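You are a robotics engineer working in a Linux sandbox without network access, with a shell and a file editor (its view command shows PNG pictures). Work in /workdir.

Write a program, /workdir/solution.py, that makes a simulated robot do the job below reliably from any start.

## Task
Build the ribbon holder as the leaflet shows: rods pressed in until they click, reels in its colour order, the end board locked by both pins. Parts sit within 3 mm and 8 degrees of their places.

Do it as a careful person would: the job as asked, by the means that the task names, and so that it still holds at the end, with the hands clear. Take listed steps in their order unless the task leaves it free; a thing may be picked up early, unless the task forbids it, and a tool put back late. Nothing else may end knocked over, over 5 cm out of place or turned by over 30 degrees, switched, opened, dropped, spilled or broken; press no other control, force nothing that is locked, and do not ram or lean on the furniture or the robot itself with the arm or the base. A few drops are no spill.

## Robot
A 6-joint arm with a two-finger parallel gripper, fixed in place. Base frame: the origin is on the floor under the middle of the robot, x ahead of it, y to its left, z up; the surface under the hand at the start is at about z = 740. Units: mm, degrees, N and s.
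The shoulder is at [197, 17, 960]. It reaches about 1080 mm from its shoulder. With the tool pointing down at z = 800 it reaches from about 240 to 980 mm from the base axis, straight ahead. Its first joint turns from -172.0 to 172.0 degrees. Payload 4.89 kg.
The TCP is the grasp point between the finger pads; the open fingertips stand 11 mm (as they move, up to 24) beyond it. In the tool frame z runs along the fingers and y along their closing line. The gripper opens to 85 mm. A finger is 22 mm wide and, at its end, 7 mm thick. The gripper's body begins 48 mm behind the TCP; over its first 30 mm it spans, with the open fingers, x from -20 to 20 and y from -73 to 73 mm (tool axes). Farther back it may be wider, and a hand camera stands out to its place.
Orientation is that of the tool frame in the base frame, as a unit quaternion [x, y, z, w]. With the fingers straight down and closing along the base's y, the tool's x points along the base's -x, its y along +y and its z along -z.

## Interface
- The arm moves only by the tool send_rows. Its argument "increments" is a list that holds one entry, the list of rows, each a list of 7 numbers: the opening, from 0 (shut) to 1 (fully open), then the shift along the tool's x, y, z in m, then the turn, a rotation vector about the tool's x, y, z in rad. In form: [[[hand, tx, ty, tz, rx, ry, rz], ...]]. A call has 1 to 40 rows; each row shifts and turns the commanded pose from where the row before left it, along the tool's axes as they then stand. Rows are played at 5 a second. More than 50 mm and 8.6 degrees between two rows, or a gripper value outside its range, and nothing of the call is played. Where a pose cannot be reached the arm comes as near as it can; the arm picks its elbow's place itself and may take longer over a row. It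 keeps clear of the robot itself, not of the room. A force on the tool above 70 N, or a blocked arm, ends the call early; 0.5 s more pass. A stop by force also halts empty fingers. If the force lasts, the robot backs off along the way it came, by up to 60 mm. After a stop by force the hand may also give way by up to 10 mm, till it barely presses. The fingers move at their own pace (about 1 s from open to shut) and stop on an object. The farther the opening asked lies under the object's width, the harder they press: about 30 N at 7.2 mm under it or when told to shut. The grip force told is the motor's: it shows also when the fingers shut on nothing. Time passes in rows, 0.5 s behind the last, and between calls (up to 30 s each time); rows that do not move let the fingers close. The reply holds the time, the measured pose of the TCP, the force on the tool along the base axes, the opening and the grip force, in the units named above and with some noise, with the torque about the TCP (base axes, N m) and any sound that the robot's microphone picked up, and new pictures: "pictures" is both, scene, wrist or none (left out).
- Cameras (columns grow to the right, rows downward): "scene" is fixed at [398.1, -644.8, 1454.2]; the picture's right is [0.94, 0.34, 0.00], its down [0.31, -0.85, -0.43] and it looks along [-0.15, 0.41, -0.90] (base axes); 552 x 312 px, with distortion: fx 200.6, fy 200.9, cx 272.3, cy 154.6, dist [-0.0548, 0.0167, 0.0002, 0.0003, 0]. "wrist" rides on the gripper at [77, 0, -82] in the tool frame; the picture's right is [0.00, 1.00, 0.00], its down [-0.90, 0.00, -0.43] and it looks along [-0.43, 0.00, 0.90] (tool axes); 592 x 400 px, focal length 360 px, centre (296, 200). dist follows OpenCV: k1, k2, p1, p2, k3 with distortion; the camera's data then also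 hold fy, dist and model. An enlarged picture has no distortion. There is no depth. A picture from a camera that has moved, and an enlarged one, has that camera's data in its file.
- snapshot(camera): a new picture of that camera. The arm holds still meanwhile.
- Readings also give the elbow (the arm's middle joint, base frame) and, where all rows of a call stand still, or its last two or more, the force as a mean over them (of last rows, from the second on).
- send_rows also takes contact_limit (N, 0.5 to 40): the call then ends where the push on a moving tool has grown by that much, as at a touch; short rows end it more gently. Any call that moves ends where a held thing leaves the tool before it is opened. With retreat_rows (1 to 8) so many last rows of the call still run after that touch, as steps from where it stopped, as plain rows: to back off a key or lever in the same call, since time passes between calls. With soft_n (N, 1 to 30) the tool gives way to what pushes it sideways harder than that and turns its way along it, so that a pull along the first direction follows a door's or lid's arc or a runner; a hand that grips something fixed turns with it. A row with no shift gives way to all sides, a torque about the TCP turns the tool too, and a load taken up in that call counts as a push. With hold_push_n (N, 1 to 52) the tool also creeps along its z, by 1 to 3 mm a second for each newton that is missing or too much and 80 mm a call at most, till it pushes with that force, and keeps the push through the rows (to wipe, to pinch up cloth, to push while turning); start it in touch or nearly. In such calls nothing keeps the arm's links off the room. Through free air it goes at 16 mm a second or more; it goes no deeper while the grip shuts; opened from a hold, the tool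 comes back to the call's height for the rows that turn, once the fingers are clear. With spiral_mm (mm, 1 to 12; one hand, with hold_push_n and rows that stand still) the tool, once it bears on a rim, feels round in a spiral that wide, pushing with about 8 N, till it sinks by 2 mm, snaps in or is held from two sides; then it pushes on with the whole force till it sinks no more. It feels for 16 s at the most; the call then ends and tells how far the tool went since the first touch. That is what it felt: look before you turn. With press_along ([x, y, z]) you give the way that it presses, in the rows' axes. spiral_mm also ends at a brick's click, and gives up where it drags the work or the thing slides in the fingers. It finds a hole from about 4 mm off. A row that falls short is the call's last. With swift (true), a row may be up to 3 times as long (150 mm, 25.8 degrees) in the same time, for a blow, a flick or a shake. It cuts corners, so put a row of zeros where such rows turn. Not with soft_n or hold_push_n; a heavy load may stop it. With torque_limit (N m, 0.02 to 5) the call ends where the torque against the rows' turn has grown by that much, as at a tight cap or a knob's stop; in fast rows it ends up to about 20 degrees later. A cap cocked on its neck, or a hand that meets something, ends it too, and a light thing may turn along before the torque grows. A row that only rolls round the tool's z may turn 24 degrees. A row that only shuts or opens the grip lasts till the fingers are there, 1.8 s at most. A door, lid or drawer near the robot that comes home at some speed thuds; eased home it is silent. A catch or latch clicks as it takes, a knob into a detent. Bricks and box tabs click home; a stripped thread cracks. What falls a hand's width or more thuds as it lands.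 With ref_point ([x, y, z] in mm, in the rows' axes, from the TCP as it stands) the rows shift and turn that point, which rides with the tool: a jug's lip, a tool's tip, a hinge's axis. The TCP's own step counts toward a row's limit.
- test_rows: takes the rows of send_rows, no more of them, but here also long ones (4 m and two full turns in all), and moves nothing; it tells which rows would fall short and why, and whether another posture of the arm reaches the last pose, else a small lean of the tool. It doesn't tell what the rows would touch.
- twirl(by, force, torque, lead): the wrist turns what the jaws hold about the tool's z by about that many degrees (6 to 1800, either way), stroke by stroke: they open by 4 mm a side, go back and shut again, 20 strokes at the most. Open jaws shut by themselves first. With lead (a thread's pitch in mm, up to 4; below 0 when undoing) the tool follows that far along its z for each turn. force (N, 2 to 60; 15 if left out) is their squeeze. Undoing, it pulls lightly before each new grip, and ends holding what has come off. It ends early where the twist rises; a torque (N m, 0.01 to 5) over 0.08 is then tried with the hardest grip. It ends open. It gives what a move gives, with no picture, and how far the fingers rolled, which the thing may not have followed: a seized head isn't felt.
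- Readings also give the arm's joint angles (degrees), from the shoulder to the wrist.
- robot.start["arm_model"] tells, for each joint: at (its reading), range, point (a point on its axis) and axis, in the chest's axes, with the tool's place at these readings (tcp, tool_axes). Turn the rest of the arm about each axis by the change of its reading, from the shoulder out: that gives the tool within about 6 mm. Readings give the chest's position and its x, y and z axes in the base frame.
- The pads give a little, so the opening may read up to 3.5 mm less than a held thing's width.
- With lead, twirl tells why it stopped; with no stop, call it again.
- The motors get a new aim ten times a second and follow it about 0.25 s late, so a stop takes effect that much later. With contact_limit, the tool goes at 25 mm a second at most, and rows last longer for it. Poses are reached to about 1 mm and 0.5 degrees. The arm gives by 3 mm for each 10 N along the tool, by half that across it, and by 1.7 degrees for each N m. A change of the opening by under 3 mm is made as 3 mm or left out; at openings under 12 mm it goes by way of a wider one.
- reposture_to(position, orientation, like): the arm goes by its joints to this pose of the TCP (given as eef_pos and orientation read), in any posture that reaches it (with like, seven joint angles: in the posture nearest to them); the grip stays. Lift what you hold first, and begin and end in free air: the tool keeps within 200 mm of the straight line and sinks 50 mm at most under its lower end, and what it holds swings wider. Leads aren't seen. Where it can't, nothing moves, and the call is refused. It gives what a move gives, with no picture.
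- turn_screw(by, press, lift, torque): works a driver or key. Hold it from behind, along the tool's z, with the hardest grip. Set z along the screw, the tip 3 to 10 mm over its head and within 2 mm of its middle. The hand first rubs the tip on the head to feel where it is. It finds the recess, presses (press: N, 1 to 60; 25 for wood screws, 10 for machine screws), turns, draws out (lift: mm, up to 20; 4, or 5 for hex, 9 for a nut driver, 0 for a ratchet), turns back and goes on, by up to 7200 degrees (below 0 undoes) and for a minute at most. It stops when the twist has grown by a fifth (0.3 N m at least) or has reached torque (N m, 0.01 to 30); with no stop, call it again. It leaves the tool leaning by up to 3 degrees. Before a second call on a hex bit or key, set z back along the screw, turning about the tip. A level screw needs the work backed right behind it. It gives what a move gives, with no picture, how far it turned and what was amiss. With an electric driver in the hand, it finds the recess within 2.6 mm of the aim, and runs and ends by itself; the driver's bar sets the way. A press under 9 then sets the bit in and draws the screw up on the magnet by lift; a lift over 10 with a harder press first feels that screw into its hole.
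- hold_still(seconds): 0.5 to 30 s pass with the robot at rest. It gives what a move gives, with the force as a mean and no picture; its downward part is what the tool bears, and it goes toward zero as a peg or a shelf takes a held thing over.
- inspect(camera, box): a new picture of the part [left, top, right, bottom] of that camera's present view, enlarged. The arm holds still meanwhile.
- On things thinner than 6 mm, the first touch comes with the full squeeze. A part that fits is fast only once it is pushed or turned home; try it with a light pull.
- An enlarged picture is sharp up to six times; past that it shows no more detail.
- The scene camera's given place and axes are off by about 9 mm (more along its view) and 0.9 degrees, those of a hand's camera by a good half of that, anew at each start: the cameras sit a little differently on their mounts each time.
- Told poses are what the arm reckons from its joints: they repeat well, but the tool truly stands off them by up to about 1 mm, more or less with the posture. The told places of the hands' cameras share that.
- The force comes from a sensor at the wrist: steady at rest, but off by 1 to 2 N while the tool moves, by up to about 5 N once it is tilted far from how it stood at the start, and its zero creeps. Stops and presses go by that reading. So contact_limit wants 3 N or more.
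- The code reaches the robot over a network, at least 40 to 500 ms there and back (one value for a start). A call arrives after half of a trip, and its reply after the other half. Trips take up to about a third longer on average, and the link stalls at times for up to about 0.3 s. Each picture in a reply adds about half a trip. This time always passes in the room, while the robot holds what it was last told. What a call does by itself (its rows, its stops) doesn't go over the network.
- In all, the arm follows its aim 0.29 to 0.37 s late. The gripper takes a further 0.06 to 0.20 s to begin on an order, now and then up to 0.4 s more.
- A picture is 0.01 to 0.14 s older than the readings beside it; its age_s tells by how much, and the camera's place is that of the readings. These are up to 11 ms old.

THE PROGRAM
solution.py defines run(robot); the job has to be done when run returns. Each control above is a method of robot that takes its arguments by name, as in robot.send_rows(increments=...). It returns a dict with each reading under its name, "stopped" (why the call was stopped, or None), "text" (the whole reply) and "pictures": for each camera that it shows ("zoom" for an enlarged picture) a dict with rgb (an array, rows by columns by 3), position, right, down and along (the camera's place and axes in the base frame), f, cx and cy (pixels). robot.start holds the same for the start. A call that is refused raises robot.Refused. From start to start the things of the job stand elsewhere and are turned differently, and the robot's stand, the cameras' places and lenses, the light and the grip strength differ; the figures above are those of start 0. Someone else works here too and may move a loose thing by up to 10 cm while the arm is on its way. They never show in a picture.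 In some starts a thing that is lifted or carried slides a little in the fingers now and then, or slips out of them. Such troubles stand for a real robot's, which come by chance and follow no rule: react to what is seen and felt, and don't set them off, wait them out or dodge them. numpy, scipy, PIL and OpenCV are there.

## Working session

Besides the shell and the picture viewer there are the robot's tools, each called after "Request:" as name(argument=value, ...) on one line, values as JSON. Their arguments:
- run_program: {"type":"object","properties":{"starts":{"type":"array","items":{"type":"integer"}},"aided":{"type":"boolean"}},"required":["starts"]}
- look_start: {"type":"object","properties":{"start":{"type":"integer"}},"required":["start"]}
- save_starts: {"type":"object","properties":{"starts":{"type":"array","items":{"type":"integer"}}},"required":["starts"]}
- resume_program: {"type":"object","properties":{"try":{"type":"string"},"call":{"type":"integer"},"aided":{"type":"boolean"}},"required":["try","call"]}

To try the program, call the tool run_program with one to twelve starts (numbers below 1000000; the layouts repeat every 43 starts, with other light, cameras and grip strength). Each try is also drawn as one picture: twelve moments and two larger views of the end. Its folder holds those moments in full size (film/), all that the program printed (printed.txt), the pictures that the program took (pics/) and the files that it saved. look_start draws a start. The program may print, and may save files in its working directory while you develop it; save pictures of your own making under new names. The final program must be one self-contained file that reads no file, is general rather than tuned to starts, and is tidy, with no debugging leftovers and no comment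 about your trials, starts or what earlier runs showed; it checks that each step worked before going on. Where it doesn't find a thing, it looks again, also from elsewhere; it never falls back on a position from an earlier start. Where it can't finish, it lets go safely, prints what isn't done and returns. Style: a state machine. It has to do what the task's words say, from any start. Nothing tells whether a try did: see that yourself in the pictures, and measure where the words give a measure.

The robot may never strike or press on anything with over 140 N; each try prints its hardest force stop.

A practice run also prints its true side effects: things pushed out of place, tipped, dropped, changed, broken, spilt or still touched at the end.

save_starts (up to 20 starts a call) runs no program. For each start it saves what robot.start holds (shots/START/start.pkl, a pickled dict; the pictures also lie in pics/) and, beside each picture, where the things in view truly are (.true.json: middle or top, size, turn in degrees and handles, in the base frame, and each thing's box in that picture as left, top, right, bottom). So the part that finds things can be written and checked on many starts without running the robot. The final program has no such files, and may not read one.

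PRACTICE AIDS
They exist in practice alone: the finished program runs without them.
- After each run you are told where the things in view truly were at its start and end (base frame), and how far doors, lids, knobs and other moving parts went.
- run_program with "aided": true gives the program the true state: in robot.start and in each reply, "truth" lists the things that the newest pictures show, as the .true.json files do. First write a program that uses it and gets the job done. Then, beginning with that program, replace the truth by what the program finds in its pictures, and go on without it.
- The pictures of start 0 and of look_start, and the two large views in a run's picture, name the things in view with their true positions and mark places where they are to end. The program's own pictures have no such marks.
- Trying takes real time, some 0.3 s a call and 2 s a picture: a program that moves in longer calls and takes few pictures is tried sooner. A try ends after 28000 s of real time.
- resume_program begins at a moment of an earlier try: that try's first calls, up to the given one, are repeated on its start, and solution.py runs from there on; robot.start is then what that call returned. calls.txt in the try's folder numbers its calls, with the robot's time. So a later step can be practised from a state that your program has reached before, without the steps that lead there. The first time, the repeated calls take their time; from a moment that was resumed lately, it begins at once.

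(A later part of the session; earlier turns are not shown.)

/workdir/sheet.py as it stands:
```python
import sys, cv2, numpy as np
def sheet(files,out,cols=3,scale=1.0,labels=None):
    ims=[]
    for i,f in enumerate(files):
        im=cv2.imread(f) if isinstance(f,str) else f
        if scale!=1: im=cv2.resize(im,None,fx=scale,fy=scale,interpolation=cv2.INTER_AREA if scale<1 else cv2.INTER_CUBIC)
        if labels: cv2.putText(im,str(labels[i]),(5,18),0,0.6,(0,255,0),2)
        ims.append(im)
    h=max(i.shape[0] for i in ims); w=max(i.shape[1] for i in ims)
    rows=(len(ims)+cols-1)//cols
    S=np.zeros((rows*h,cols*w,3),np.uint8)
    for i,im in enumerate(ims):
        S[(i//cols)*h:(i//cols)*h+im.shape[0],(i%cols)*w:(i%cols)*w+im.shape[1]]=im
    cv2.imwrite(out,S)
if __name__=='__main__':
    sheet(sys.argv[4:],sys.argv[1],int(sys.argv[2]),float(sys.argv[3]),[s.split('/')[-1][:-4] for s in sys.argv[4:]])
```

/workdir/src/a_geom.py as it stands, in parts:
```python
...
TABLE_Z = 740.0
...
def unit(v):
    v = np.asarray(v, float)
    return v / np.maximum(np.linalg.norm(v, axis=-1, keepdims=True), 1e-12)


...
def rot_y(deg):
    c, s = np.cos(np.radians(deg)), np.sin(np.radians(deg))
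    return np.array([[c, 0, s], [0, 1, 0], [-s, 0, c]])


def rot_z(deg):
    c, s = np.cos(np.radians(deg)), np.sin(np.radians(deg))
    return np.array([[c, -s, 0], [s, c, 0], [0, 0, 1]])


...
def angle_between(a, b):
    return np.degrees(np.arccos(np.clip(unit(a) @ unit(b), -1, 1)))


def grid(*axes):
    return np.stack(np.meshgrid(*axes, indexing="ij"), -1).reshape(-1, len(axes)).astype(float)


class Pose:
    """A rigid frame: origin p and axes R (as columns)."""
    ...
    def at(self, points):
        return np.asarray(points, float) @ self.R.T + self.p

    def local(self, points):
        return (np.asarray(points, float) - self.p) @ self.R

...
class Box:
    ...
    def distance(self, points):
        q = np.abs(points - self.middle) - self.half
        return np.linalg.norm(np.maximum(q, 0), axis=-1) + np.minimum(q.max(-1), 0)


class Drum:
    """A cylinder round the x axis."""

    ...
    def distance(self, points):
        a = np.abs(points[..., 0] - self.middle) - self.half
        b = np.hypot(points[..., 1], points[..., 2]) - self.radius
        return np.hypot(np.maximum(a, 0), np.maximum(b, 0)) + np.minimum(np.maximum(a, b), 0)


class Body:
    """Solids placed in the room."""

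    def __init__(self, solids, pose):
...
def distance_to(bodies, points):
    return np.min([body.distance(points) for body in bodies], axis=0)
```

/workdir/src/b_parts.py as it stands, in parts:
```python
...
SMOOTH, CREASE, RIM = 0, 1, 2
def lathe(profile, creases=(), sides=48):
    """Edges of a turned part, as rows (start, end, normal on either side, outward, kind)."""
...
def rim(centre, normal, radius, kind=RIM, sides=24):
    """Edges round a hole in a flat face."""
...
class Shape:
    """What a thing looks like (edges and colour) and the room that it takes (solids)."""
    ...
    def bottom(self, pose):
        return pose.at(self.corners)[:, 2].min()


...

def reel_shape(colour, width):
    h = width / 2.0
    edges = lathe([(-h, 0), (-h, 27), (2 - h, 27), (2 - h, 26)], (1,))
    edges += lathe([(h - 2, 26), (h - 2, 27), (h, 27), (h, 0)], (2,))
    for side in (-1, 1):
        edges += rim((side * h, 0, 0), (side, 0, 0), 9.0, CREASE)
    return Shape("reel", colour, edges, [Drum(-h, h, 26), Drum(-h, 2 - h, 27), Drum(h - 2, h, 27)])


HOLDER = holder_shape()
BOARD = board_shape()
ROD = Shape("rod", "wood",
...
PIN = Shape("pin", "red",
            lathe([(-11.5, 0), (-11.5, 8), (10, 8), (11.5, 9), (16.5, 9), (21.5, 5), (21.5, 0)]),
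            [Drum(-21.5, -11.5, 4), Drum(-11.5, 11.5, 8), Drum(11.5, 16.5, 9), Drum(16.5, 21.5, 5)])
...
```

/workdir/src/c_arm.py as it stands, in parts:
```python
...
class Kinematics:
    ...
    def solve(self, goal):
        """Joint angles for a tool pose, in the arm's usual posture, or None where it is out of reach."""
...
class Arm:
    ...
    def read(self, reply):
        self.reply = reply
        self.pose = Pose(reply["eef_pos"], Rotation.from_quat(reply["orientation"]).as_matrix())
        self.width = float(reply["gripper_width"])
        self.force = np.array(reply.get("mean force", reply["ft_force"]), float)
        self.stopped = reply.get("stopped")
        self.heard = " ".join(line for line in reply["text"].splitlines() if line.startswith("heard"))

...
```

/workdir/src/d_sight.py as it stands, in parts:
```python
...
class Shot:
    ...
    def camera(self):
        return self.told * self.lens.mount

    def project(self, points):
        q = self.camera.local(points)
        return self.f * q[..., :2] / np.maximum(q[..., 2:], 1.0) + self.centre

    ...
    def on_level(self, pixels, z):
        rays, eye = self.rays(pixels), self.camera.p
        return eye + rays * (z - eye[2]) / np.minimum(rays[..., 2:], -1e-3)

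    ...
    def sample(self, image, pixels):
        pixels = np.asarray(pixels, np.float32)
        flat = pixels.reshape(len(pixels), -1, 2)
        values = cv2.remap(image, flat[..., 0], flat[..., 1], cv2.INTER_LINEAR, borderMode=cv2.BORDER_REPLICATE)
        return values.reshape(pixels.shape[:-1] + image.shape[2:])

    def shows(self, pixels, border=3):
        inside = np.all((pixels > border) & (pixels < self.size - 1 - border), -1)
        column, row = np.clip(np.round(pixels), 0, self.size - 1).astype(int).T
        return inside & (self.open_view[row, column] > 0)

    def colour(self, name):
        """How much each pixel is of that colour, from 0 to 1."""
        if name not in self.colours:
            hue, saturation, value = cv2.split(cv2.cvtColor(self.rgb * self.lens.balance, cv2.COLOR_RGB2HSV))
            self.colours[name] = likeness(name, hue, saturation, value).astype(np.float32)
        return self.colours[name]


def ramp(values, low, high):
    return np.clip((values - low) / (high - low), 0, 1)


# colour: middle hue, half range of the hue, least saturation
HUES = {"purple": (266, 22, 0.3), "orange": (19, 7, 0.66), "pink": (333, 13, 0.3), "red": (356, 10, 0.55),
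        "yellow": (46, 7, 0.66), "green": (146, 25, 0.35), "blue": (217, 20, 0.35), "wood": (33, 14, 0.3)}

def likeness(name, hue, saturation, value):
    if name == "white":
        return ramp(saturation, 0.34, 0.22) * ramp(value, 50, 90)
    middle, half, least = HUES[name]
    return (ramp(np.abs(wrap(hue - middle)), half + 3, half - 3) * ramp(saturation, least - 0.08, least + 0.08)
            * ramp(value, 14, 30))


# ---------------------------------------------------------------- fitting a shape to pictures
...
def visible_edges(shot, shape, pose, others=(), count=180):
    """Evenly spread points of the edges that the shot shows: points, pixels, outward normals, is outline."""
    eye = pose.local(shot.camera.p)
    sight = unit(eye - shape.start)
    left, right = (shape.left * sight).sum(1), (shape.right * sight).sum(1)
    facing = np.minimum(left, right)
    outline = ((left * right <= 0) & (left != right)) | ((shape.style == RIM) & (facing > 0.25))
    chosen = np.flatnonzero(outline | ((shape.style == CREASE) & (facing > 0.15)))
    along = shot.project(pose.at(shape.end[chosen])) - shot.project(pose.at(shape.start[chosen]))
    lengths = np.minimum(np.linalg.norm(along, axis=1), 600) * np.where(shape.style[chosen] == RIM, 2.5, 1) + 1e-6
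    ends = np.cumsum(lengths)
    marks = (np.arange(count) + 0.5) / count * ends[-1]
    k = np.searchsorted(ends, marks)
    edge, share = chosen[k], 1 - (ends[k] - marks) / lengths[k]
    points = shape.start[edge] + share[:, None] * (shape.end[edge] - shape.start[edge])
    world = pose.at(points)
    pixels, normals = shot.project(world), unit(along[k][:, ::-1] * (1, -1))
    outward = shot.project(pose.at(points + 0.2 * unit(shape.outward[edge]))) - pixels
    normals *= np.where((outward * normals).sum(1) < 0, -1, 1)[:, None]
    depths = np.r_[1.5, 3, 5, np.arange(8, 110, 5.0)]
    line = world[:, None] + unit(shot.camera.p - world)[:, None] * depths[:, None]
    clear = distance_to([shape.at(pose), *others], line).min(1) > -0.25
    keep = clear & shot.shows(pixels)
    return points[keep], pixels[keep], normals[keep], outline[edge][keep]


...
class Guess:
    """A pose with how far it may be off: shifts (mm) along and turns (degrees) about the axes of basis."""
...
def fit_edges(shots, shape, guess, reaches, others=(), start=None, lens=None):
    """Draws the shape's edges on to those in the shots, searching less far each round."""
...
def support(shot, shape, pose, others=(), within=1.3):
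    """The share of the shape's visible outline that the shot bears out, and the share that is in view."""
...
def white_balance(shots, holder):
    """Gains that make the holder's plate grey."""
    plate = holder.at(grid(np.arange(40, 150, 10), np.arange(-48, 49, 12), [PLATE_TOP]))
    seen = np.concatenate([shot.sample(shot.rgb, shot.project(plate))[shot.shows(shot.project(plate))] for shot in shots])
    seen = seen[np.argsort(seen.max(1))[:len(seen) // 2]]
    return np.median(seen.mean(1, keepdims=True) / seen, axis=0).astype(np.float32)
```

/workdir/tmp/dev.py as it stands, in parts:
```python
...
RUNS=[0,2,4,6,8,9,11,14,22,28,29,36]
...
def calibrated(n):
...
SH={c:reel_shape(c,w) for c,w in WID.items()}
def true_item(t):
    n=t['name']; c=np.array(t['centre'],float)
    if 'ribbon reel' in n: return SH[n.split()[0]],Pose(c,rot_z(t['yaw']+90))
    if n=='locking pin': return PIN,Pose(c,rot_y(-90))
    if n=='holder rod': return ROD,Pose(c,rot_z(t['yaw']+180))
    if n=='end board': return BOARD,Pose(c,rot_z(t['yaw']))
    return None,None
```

View /workdir/tmp/o.png

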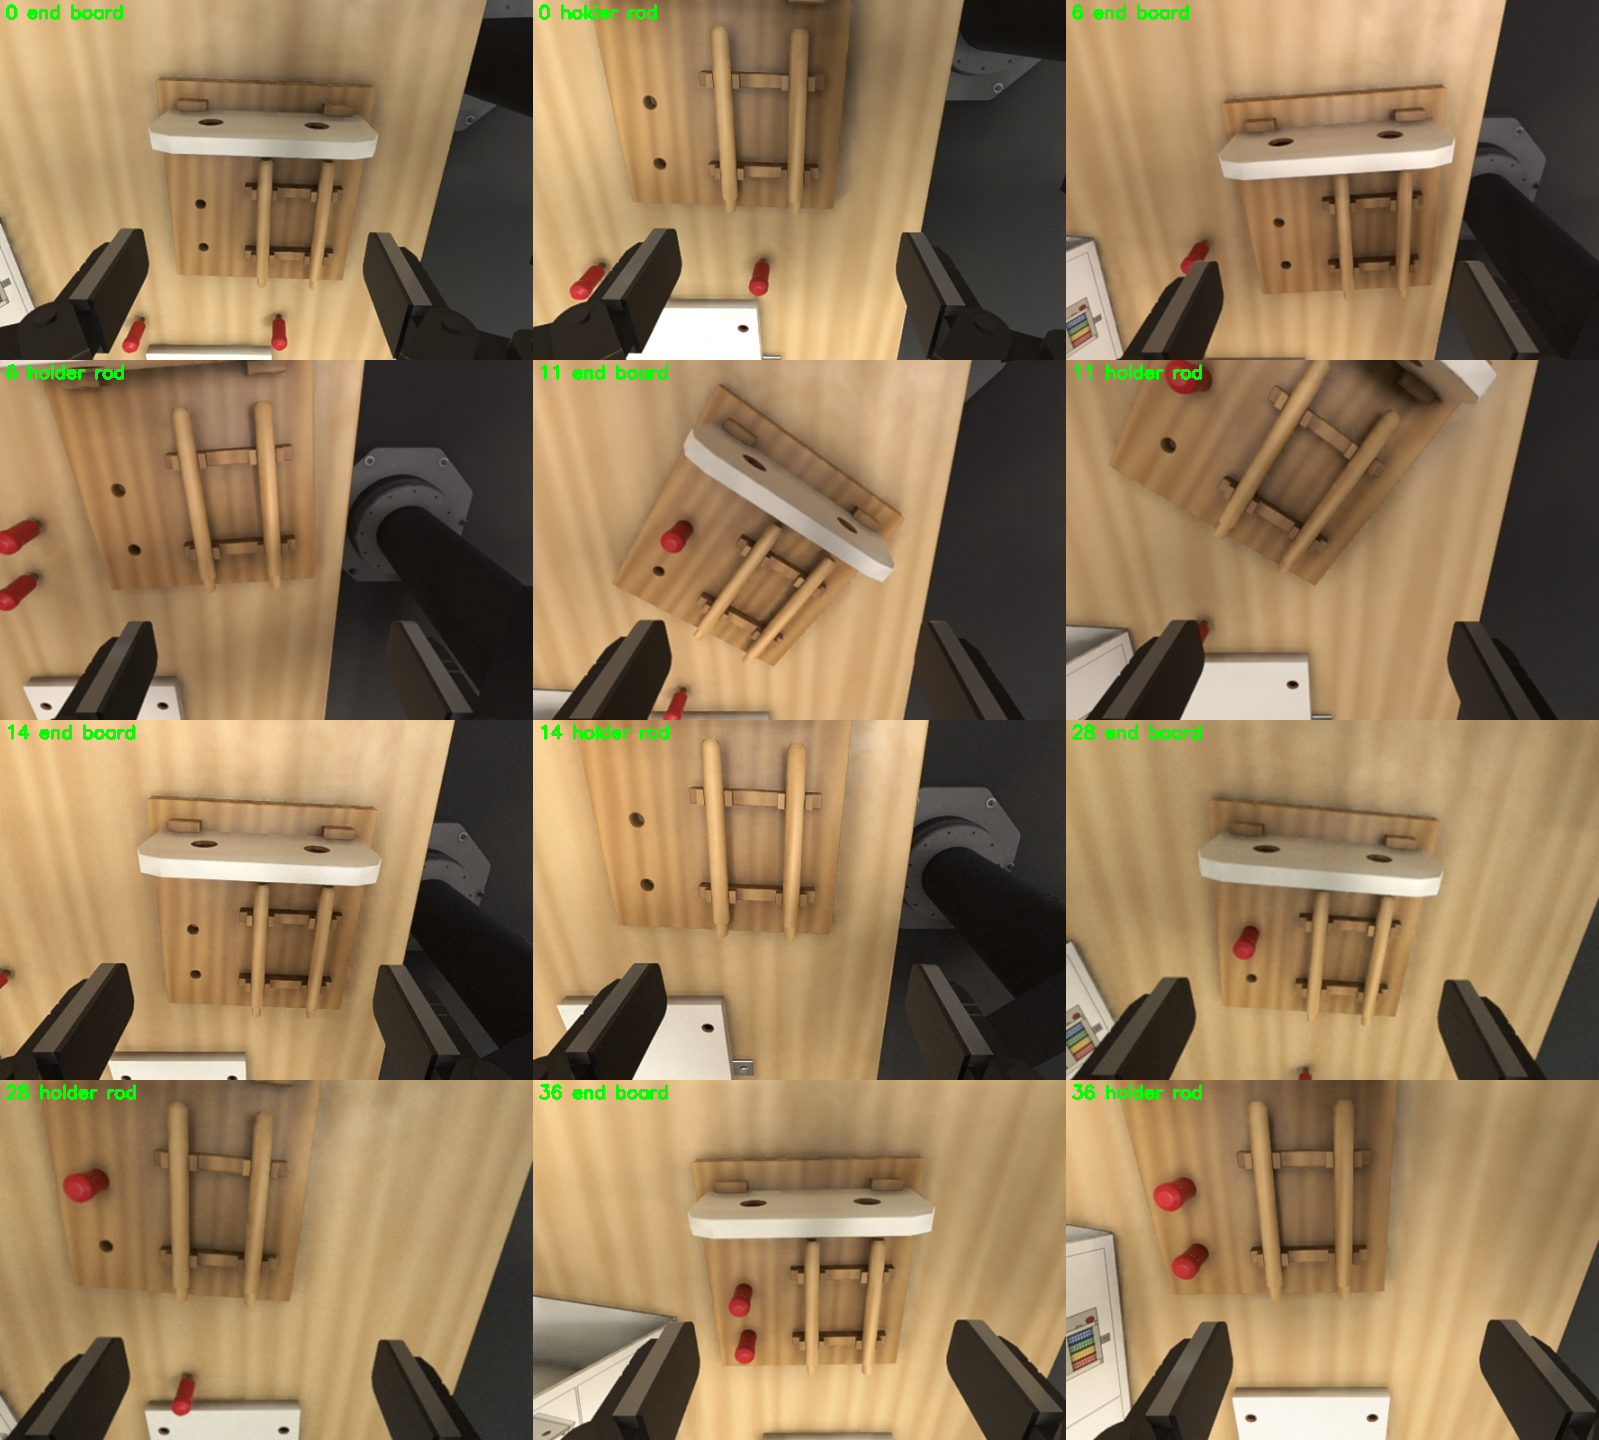

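```bash
cd /workdir && python3 - <<'EOF'
s=open('src/d_sight.py').read()
a=s.index('HUES = {'); b=s.index('def likeness')
s=s[:a]+'''HUES = {"purple": (270, 22, 0.32), "orange": (18, 6.5, 0.66), "pink": (335, 13, 0.32), "red": (358, 10, 0.52),
        "yellow": (43, 7, 0.7), "green": (135, 35, 0.28), "blue": (224, 20, 0.35)}


'''+s[b:]
s=s.replace('''        return ramp(saturation, 0.34, 0.22) * ramp(value, 50, 90)
''','''        return ramp(saturation, 0.34, 0.22) * ramp(value, 50, 90)
    if name == "bright white":
        return ramp(saturation, 0.17, 0.1) * ramp(value, 80, 110)
    if name == "wood":
        return np.log(value + 10) * 2.5
''')
open('src/d_sight.py','w').write(s)
EOF
cat > src/e_find.py <<'EOF'


# ---------------------------------------------------------------- finding loose parts

COMPASS = np.c_[np.cos(np.arange(24) * np.pi / 12), np.sin(np.arange(24) * np.pi / 12)]
STANDING, LYING = rot_y(-90), np.eye(3)


def patches(shot, colour, gap, least, hidden=None):
    """Outlines of the patches of a colour, with gaps closed; gap and least are in pixels."""
    mask = ((shot.colour(colour) > 0.5) & (shot.open_view > 0)).astype(np.uint8)
    if hidden is not None:
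        mask[hidden] = 0
    mask = cv2.morphologyEx(mask, cv2.MORPH_OPEN, np.ones((2, 2), np.uint8), anchor=(0, 0))
    mask = cv2.morphologyEx(mask, cv2.MORPH_CLOSE, cv2.getStructuringElement(cv2.MORPH_ELLIPSE, (int(gap) | 1,) * 2))
    outlines, _ = cv2.findContours(mask, cv2.RETR_EXTERNAL, cv2.CHAIN_APPROX_NONE)
    outlines = [outline for outline in outlines if cv2.contourArea(outline) > least]
    return [outline[:, 0].astype(float) for outline in sorted(outlines, key=cv2.contourArea, reverse=True)]


def match_outline(shot, shape, outline, R, level):
    """Slides a shape over a level till its silhouette fits the outline. Returns the misfit (mm) and the pose."""
    reach = outline @ COMPASS.T
    seen, whole = reach.max(0) + 0.5, shot.shows(outline[reach.argmax(0)], 4)
    middle = outline.mean(0)
    for _ in range(3):
        pose = Pose(shot.on_level(middle, level), R)
        miss = (seen - (shot.project(pose.at(shape.corners)) @ COMPASS.T).max(0)) / shot.scale(pose.p)
        weights = np.where(miss > 0, 1.0, np.where(whole, 0.4 / (1 + np.abs(miss) / 3), 0.01))
        middle = middle + np.linalg.solve((COMPASS.T * weights) @ COMPASS + 0.01 * np.eye(2),
                                          (COMPASS.T * weights) @ miss) * shot.scale(pose.p)
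    return np.sqrt(np.mean(weights * miss ** 2)), pose


def resting_guess(shape, pose, shift=6.0, height=6.0):
    """How far a part that rests on something may be from where it was first put."""
    return Guess(pose, (shift, shift, height), (1.5, 1.5, 12))


def settle(shots, shape, pose, others, reaches=(6, 4, 3, 2)):
    """Fits a resting part to the shots. Returns how well the last shot bears it out, and the pose."""
    pose = fit_edges(shots, shape, resting_guess(shape, pose), reaches, others)
    share, in_view = support(shots[-1], shape, pose, others)
    return share * min(1.0, in_view / 0.3), pose


def filled(shot, shape, pose, others=()):
    """The share of the shape's visible silhouette that has its colour."""
    pixels = shot.project(pose.at(shape.inside))
    sight = pose.at(shape.inside)[:, None] + unit(shot.camera.p - pose.at(shape.inside))[:, None] * np.arange(8, 110, 6.0)[:, None]
    keep = shot.shows(pixels) & (distance_to(others, sight).min(1) > 0 if others else True)
    return float(shot.sample(shot.colour(shape.colour), pixels[keep]).mean()) if keep.sum() > 3 else 0.0


def find_round(shot, shape, others):
    """Reels or pins of the shape's colour, on edge or on end, as (support, pose)."""
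    half, radius = shape.corners[:, 0].max(), shape.corners[:, 1].max()
    scale = shot.f / (shot.camera.p[2] - TABLE_Z - radius)
    sightings = []
    for outline in patches(shot, shape.colour, (5 if shape.kind == "reel" else 1) * scale, 0.3 * (radius * scale) ** 2)[:5]:
        attitudes = [(STANDING, half), (STANDING, half + 9)]
        attitudes += [(rot_z(yaw), radius + 7) for yaw in range(0, 180 if shape.kind == "reel" else 360, 12)]
        fits = sorted((match_outline(shot, shape, outline, R, TABLE_Z + height) for R, height in attitudes),
                      key=lambda fit: fit[0])
        fits = [settle([shot], shape, pose, others) for misfit, pose in fits[:2] if misfit < 0.17 * radius + 1]
        sightings += [max(fits, key=lambda fit: fit[0])] if fits else []
    return [(share, pose) for share, pose in sightings if -5 < shape.bottom(pose) - TABLE_Z < 70]


def silhouettes(shot, placed, margin):
    """The pixels that the placed shapes cover."""
    mask = np.zeros(shot.rgb.shape[:2], np.uint8)
    for shape, pose in placed:
        for solid in shape.solids:
            points = pose.at(solid.corners())
            if shot.camera.local(points)[:, 2].min() > 5:
                cv2.fillConvexPoly(mask, cv2.convexHull(np.clip(shot.project(points), -4000, 4000).astype(np.int32)), 1)
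    return cv2.dilate(mask, np.ones((2 * margin + 1,) * 2, np.uint8)) > 0


def find_board(shot, others, hidden=None):
    """The end board, from the white of whichever side is up, as (support, pose)."""
    scale = shot.f / (shot.camera.p[2] - TABLE_Z)
    sightings = []
    for outline in patches(shot, "bright white", 3, 500 * scale ** 2, hidden)[:5]:
        for R, half, levels in ((np.eye(3), 36, (0, 15)), (STANDING, 6, (0,)), (rot_z(180) @ STANDING, 6, (0,))):
            for level in levels:
                points = shot.on_level(outline, TABLE_Z + level + 2 * half)[:, :2].astype(np.float32)
                middle, sides, angle = cv2.minAreaRect(points)
                if 95 < max(sides) < 180 and (min(sides) < 40 if half == 36 else 55 < min(sides) < 90):
                    yaw = angle if sides[0] < sides[1] else angle + 90
                    pose = Pose((*middle, TABLE_Z + level + half), rot_z(yaw) @ R)
                    sightings.append(settle([shot], BOARD, pose, others, (12, 8, 5, 3, 2)))
    return sorted(sightings, key=lambda fit: -fit[0])[:1]
EOF
python3 - <<'EOF'
s=open('/workdir/src/a_geom.py').read()
s=s.replace('''        return np.linalg.norm(np.maximum(q, 0), axis=-1) + np.minimum(q.max(-1), 0)
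''','''        return np.linalg.norm(np.maximum(q, 0), axis=-1) + np.minimum(q.max(-1), 0)

    def corners(self):
        return self.middle + self.half * grid((-1, 1), (-1, 1), (-1, 1))
''')
s=s.replace('''        return np.hypot(np.maximum(a, 0), np.maximum(b, 0)) + np.minimum(np.maximum(a, b), 0)
''','''        return np.hypot(np.maximum(a, 0), np.maximum(b, 0)) + np.minimum(np.maximum(a, b), 0)

    def corners(self):
        side, t = grid((-1, 1), np.arange(16) * np.pi / 8).T
        return np.c_[self.middle + side * self.half, self.radius * np.cos(t), self.radius * np.sin(t)]
''')
open('/workdir/src/a_geom.py','w').write(s)
EOF
cat > tmp/v5.py <<'EOF'
exec(open('/workdir/tmp/dev.py').read())
import collections,sys
res=collections.defaultdict(list)
t0=time.time()
for n in RUNS:
    sh,lens,H,things=calibrated(n)
    lens.balance=white_balance([s for s in sh if s.tag in('cal','work')],H)
    items=[true_item(t) for t in things]; items=[i for i in items if i[0] is not None]
    for k,s in enumerate(sh):
        if s.tag in('cal','work','find'): continue
        for shp in [PIN,BOARD]+list(SH.values()):
            f=find_board(s,[HOLDER.at(H)],silhouettes(s,[(HOLDER,H)],3)) if shp is BOARD else find_round(s,shp,[HOLDER.at(H)])
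            mine=[p for a,p in items if a is shp]
            for share,pose in f:
                d=[np.linalg.norm(pose.p-p.p) for p in mine]; p=mine[int(np.argmin(d))]
                ang=angle_between(pose.R[:,0],p.R[:,0]); ang=min(ang,180-ang)
                res[shp.kind].append((n,k,s.tag,shp.colour,share,min(d),ang,*(pose.p-p.p)))
print(time.time()-t0)
pickle.dump(dict(res),open('/workdir/tmp/res.pkl','wb'))
for k,v in res.items():
    a=np.array([r[4:] for r in v]); good=(a[:,1]<6)&(a[:,2]<6)
    print(k,len(a),'good',good.sum(),'share good',np.percentile(a[good,0],[0,5,25,50]).round(2),'err',np.percentile(a[good,1],[50,90]).round(1),'ang',np.percentile(a[good,2],[50,90]).round(1),'mean',a[good,3:].mean(0).round(1))
    for r in sorted([r for r,g in zip(v,good) if not g],key=lambda r:-r[4])[:10]: print('   ',r[:4],np.round(r[4:],1))
EOF
python3 tmp/v5.py
```

```text
36.51160025596619
reel 493 good 7 share good [0.71 0.73 0.78 0.83] err [4.6 5.2] ang [5.7 5.8] mean [ 1.5  1.7 -3.2]
    (9, 14, 'blue', 'purple') [ 1.   3.2  7.5  2.6  0.6 -1.9]
    (29, 14, 'blue', 'orange') [ 0.9  1.4  7.   0.8 -0.1 -1.2]
    (2, 14, 'purple', 'blue') [ 0.9  1.9 10.   0.5  1.1 -1.5]
    (22, 13, 'purple', 'blue') [ 0.9  3.9 10.6 -1.9  1.8 -2.8]
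    (36, 13, 'purple', 'blue') [ 0.9  5.4 10.5  3.1  1.1 -4.3]
    (28, 6, 'survey', 'blue') [ 0.9  7.   9.6 -0.9  5.  -4.8]
    (29, 13, 'purple', 'blue') [ 0.9  4.2 10.4 -0.2  2.9 -3.1]
    (0, 13, 'purple', 'blue') [ 0.9  5.3  9.4  4.  -0.2 -3.4]
    (28, 14, 'blue', 'red') [ 0.9  4.5  7.2  1.2  4.  -1.8]
    (11, 13, 'purple', 'blue') [ 0.9  4.   9.6 -1.3  1.7 -3.4]
pin 163 good 41 share good [0.47 0.5  0.67 0.76] err [3.3 5.3] ang [1.  1.9] mean [ 0.1  0.4 -0.9]
    (0, 11, 'end board', 'red') [ 1.   7.6  1.5  4.3 -4.3 -4.5]
    (2, 9, 'survey', 'red') [ 1.  10.9 88.3  9.6  0.8 -5.1]
    (6, 8, 'survey', 'red') [  1.   21.7  88.1   0.1  15.8 -14.9]
    (9, 10, 'locking pin', 'red') [ 1.   6.4  1.9  1.3  5.2 -3.4]
    (9, 8, 'survey', 'red') [ 1.  14.6 89.   1.4 11.8 -8.5]
    (11, 8, 'survey', 'red') [ 1.  13.7 89.4 -2.5 10.1 -8.9]
    (29, 8, 'survey', 'red') [ 1.   6.2 88.3  1.4  5.3 -2.8]
    (0, 8, 'survey', 'red') [  1.   18.7  87.7  12.4  -1.2 -14. ]
    (4, 8, 'survey', 'red') [ 1.  12.2 89.1  5.5  6.9 -8.5]
    (28, 8, 'survey', 'red') [ 1.  17.3 89.6 -3.3 14.  -9.7]
board 57 good 26 share good [0.81 0.84 0.86 0.89] err [1.6 3.3] ang [0.6 0.9] mean [-0.3  0.  -0.3]
    (14, 7, 'survey', 'white') [  0.9  20.3   0.3   7.7  -5.2 -18. ]
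    (11, 10, 'locking pin', 'white') [  0.8  12.8   1.1  -1.7  -1.7 -12.5]
    (22, 7, 'survey', 'white') [  0.6  13.9   0.5   7.7   0.9 -11.5]
    (22, 10, 'locking pin', 'white') [  0.6  11.1   1.7   1.   -2.5 -10.8]
    (28, 10, 'locking pin', 'white') [0.4 8.4 4.1 8.4 1.1 0.1]
    (4, 7, 'survey', 'white') [ 4.000e-01  4.151e+02  8.940e+01  3.180e+02  2.636e+02 -4.120e+01]
    (9, 7, 'survey', 'white') [ 4.000e-01  4.024e+02  8.980e+01  3.338e+02  2.210e+02 -4.110e+01]
    (36, 10, 'locking pin', 'white') [   0.4  258.8   89.8  144.9 -209.4  -46. ]
    (2, 11, 'locking pin', 'white') [ 3.000e-01  3.373e+02  8.980e+01  2.347e+02 -2.381e+02 -4.490e+01]
    (36, 15, 'green', 'white') [ 3.000e-01  8.719e+02  6.440e+01  8.716e+02 -1.770e+01 -1.060e+01]
```

```bash
cd /workdir && sed -i "s/rot_z(t\['yaw'\]+90)/rot_z(t['yaw']+98)/" tmp/dev.py && cat > tmp/v6.py <<'EOF'
exec(open('/workdir/tmp/dev.py').read())
def crop(s,items,centre,half=55,Z=4):
    c=s.project(centre).round().astype(int); x0,y0=np.clip(c-half,0,s.size-2*half)
    im=cv2.resize(s.raw[y0:y0+2*half,x0:x0+2*half,::-1],None,fx=Z,fy=Z,interpolation=cv2.INTER_CUBIC)
    for shape,pose in items:
        _,px,nr,ol=visible_edges(s,shape,pose,count=120)
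        for p,o in zip(px,ol): cv2.circle(im,tuple((((p-(x0,y0))+0.5)*Z-0.5).round().astype(int).tolist()),1,(0,255,0) if o else (255,255,0),-1)
    return im
ims=[]
for n in (9,29,2):
    sh,lens,H,things=calibrated(n)
    lens.balance=white_balance([s for s in sh if s.tag in('cal','work')],H)
    items=[true_item(t) for t in things]; items=[i for i in items if i[0] is not None]
    for tag,col in (('purple','purple'),('blue','blue'),('purple','yellow')):
        s=[s for s in sh if s.tag==tag][0]
        p=[p for a,p in items if a is SH[col]][0]
        oth=[a.at(q) for a,q in items if q is not p]
        use=[s for s in sh if s.tag in('purple','blue','green','find','survey') and s.shows(s.project(p.p[None]))[0]]
        q=fit_edges(use,SH[col],resting_guess(SH[col],p),(6,4,3,2),oth); q1=fit_edges([s],SH[col],resting_guess(SH[col],p),(6,4,3,2),oth)
        print(n,col,len(use),(q.p-p.p).round(1),(q1.p-p.p).round(1),round(angle_between(q.R[:,0],p.R[:,0]),1))
        ims.append(crop(s,[(SH[col],q)],p.p,62))
sheet(ims,'/workdir/tmp/o.png',3)
EOF
python3 tmp/v6.py
```

```text
9 purple 5 [ 1.3  0.1 -1.3] [ 1.3  0.2 -1.1] 0.7
9 blue 5 [-0.5 -0.3 -2.5] [ 0.8 -0.4 -1.7] 1.2
9 yellow 6 [ 0.5 -1.  -1.4] [ 1.2 -1.3  0.1] 0.9
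29 purple 5 [ 0.9 -0.2  0.1] [ 0.9  0.6 -1.5] 1.1
29 blue 6 [ 0.9 -0.6 -0.2] [ 0.8 -0.5 -1. ] 0.8
29 yellow 5 [ 1.  -0.2  0.6] [ 0.2  1.1 -1.7] 0.7
2 purple 4 [ 0.1  0.1 -0.7] [ 0.3 -0.1 -1. ] 0.4
2 blue 5 [ 0.3  0.8 -1.4] [-0.1 -0.1 -0.5] 1.1
2 yellow 4 [-0.2  0.6 -1.4] [-0.2  0.8 -1.7] 1.0
```

View /workdir/tmp/o.png

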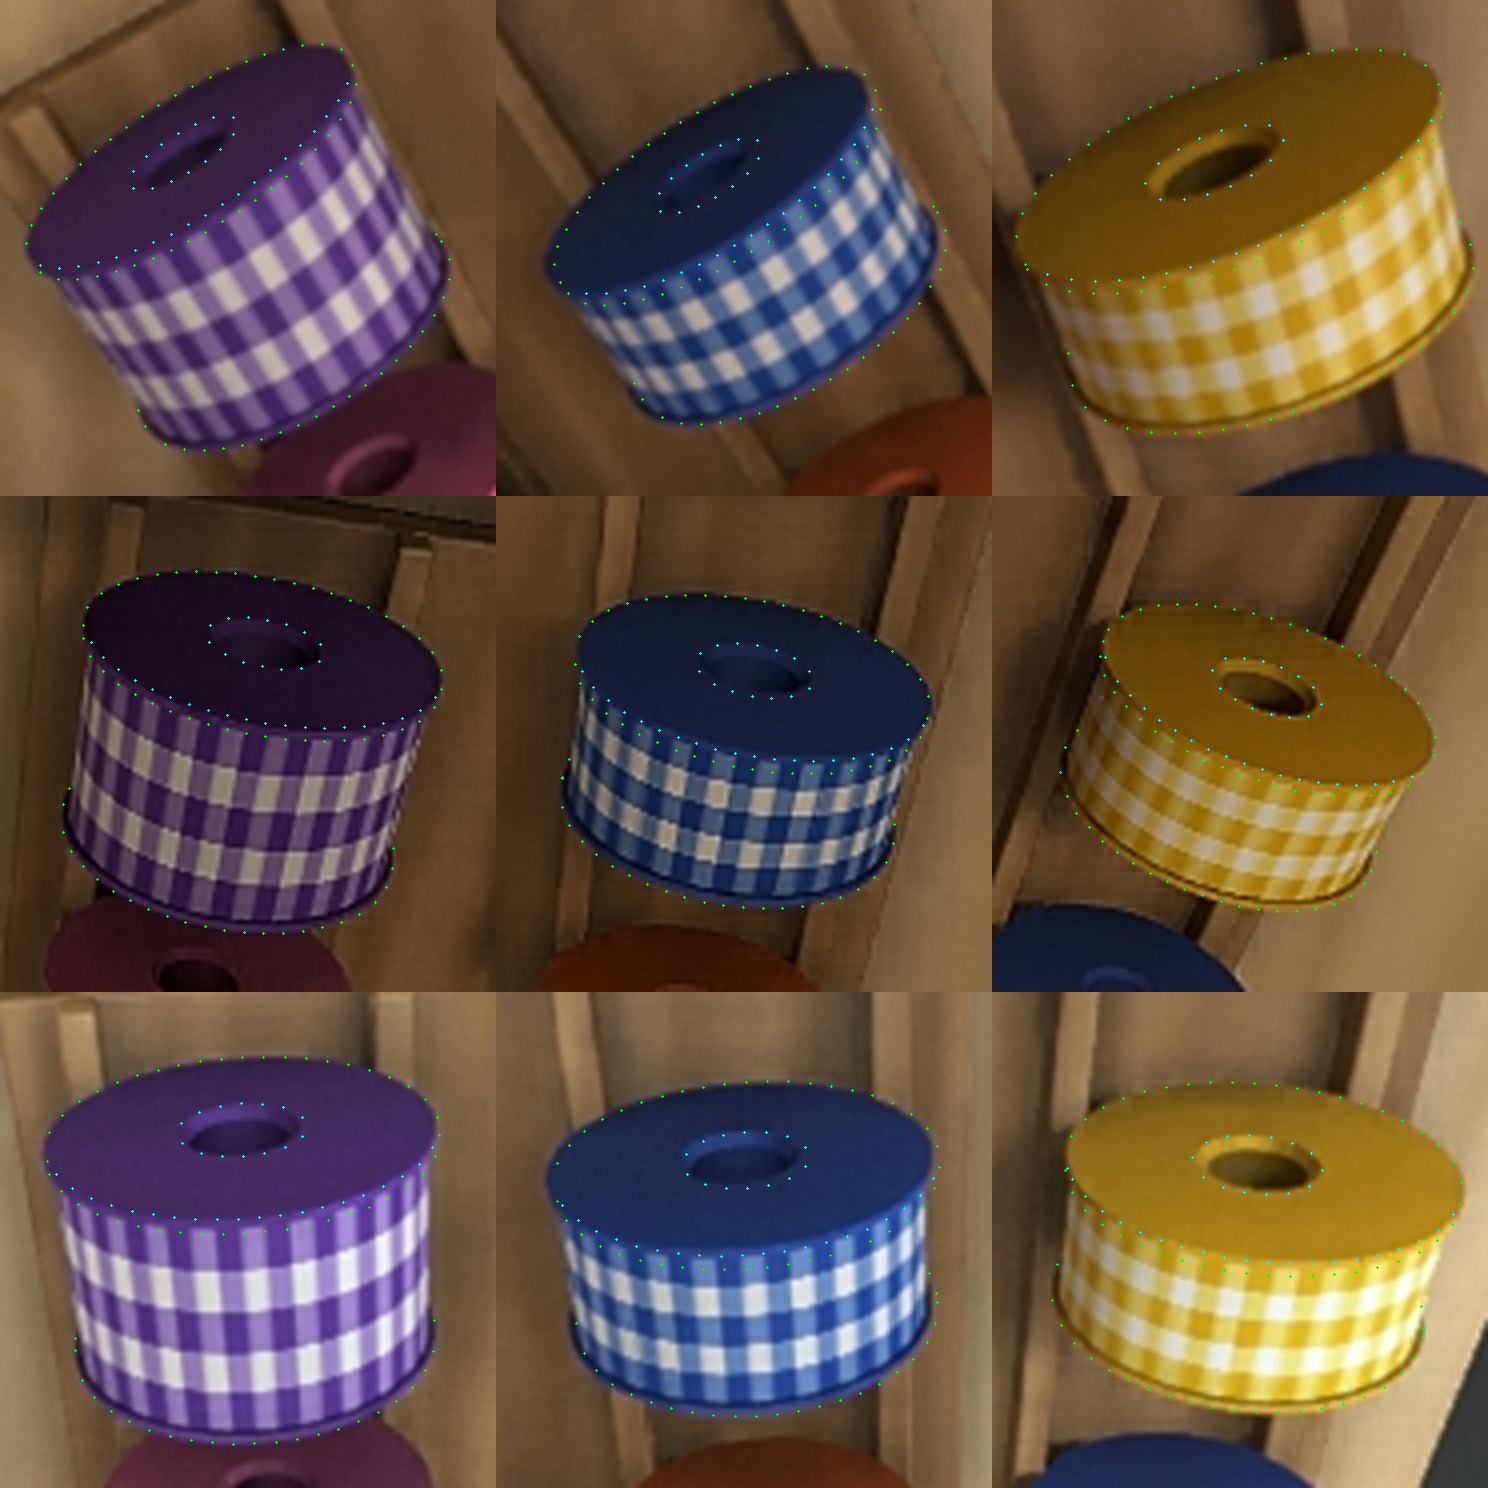

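```bash
cd /workdir && python3 - <<'EOF'
s=open('src/b_parts.py').read()
a=s.index('def reel_shape'); b=s.index('HOLDER = holder_shape')
s=s[:a]+'''def reel_shape(colour, width):
    h = width / 2.0
    inner = h - 1.2
    edges = lathe([(-h, 0), (-h, 27), (-inner, 27), (-inner, 26.9)], (1,)) + lathe([(-inner, 25.5), (inner, 25.5)])
    edges += lathe([(inner, 26.9), (inner, 27), (h, 27), (h, 0)], (2,))
    for side in (-1, 1):
        edges += rim((side * h, 0, 0), (side, 0, 0), 9.0, CREASE)
    return Shape("reel", colour, edges, [Drum(-h, h, 25.5), Drum(-h, -inner, 27), Drum(inner, h, 27)])


'''+s[b:]
open('src/b_parts.py','w').write(s)
s=open('src/d_sight.py').read()
s=s.replace('''    line = world[:, None] + unit(shot.camera.p - world)[:, None] * depths[:, None]
    clear = distance_to([shape.at(pose), *others], line).min(1) > -0.25
    keep = clear & shot.shows(pixels)
''','''    to_eye = unit(shot.camera.p - world)[:, None] * depths[:, None]
    clear = distance_to([shape.at(pose), *others], world[:, None] + to_eye).min(1) > -0.25
    backed = (shape.style[edge] == SMOOTH) & (shape.at(pose).distance(world[:, None] - to_eye[:, :8]).min(1) < -0.6)
    keep = clear & ~backed & shot.shows(pixels)
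''')
open('src/d_sight.py','w').write(s)
EOF
cat >> tmp/dev.py <<'EOF'
def crop(s,items,centre,half=55,Z=4,count=120):
    c=s.project(centre).round().astype(int); x0,y0=np.clip(c-half,0,s.size-2*half)
    im=cv2.resize(s.raw[y0:y0+2*half,x0:x0+2*half,::-1],None,fx=Z,fy=Z,interpolation=cv2.INTER_CUBIC)
    for shape,pose in items:
        _,px,nr,ol=visible_edges(s,shape,pose,count=count)
        for p,o in zip(px,ol): cv2.circle(im,tuple((((p-(x0,y0))+0.5)*Z-0.5).round().astype(int).tolist()),1,(0,255,0) if o else (255,255,0),-1)
    return im
EOF
cat > tmp/v6.py <<'EOF'
exec(open('/workdir/tmp/dev.py').read())
ims=[]
for n in (0,6,28,36):
    sh,lens,H,things=calibrated(n)
    lens.balance=white_balance([s for s in sh if s.tag in('cal','work')],H)
    items=[true_item(t) for t in things]; items=[i for i in items if i[0] is not None]
    p=[p for a,p in items if a is PIN][0]
    oth=[a.at(q) for a,q in items if q is not p]
    use=[s for s in sh if s.shows(s.project(p.p[None]),20)[0] and np.linalg.norm(s.camera.p-p.p)<300]
    q=fit_edges(use,PIN,resting_guess(PIN,p),(6,4,3,2),oth)
    print(n,len(use),(q.p-p.p).round(1),[(fit_edges([s],PIN,resting_guess(PIN,p),(6,4,3,2),oth).p-q.p).round(1).tolist() for s in use])
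    use.sort(key=lambda s:unit(s.camera.p-p.p)[2])
    for s in (use[0],use[1],use[-1]): ims.append(crop(s,[(PIN,q)],p.p,32,6,60))
sheet(ims,'/workdir/tmp/o.png',4)
EOF
python3 tmp/v6.py
```

```text
0 2 [0.9 1.  1.4] [[1.0, -0.3, -7.5], [1.5, 3.4, -4.7]]
6 2 [-0.4  0.8  1.3] [[-0.4, 2.5, -7.1], [0.7, 3.9, -6.6]]
28 2 [-0.   0.7  0.4] [[-1.9, -1.2, -6.2], [0.0, 2.9, -8.3]]
36 3 [-1.1  0.6  0.4] [[2.9, 0.4, -10.0], [2.7, 0.2, -4.9], [3.4, -3.6, -7.0]]
```

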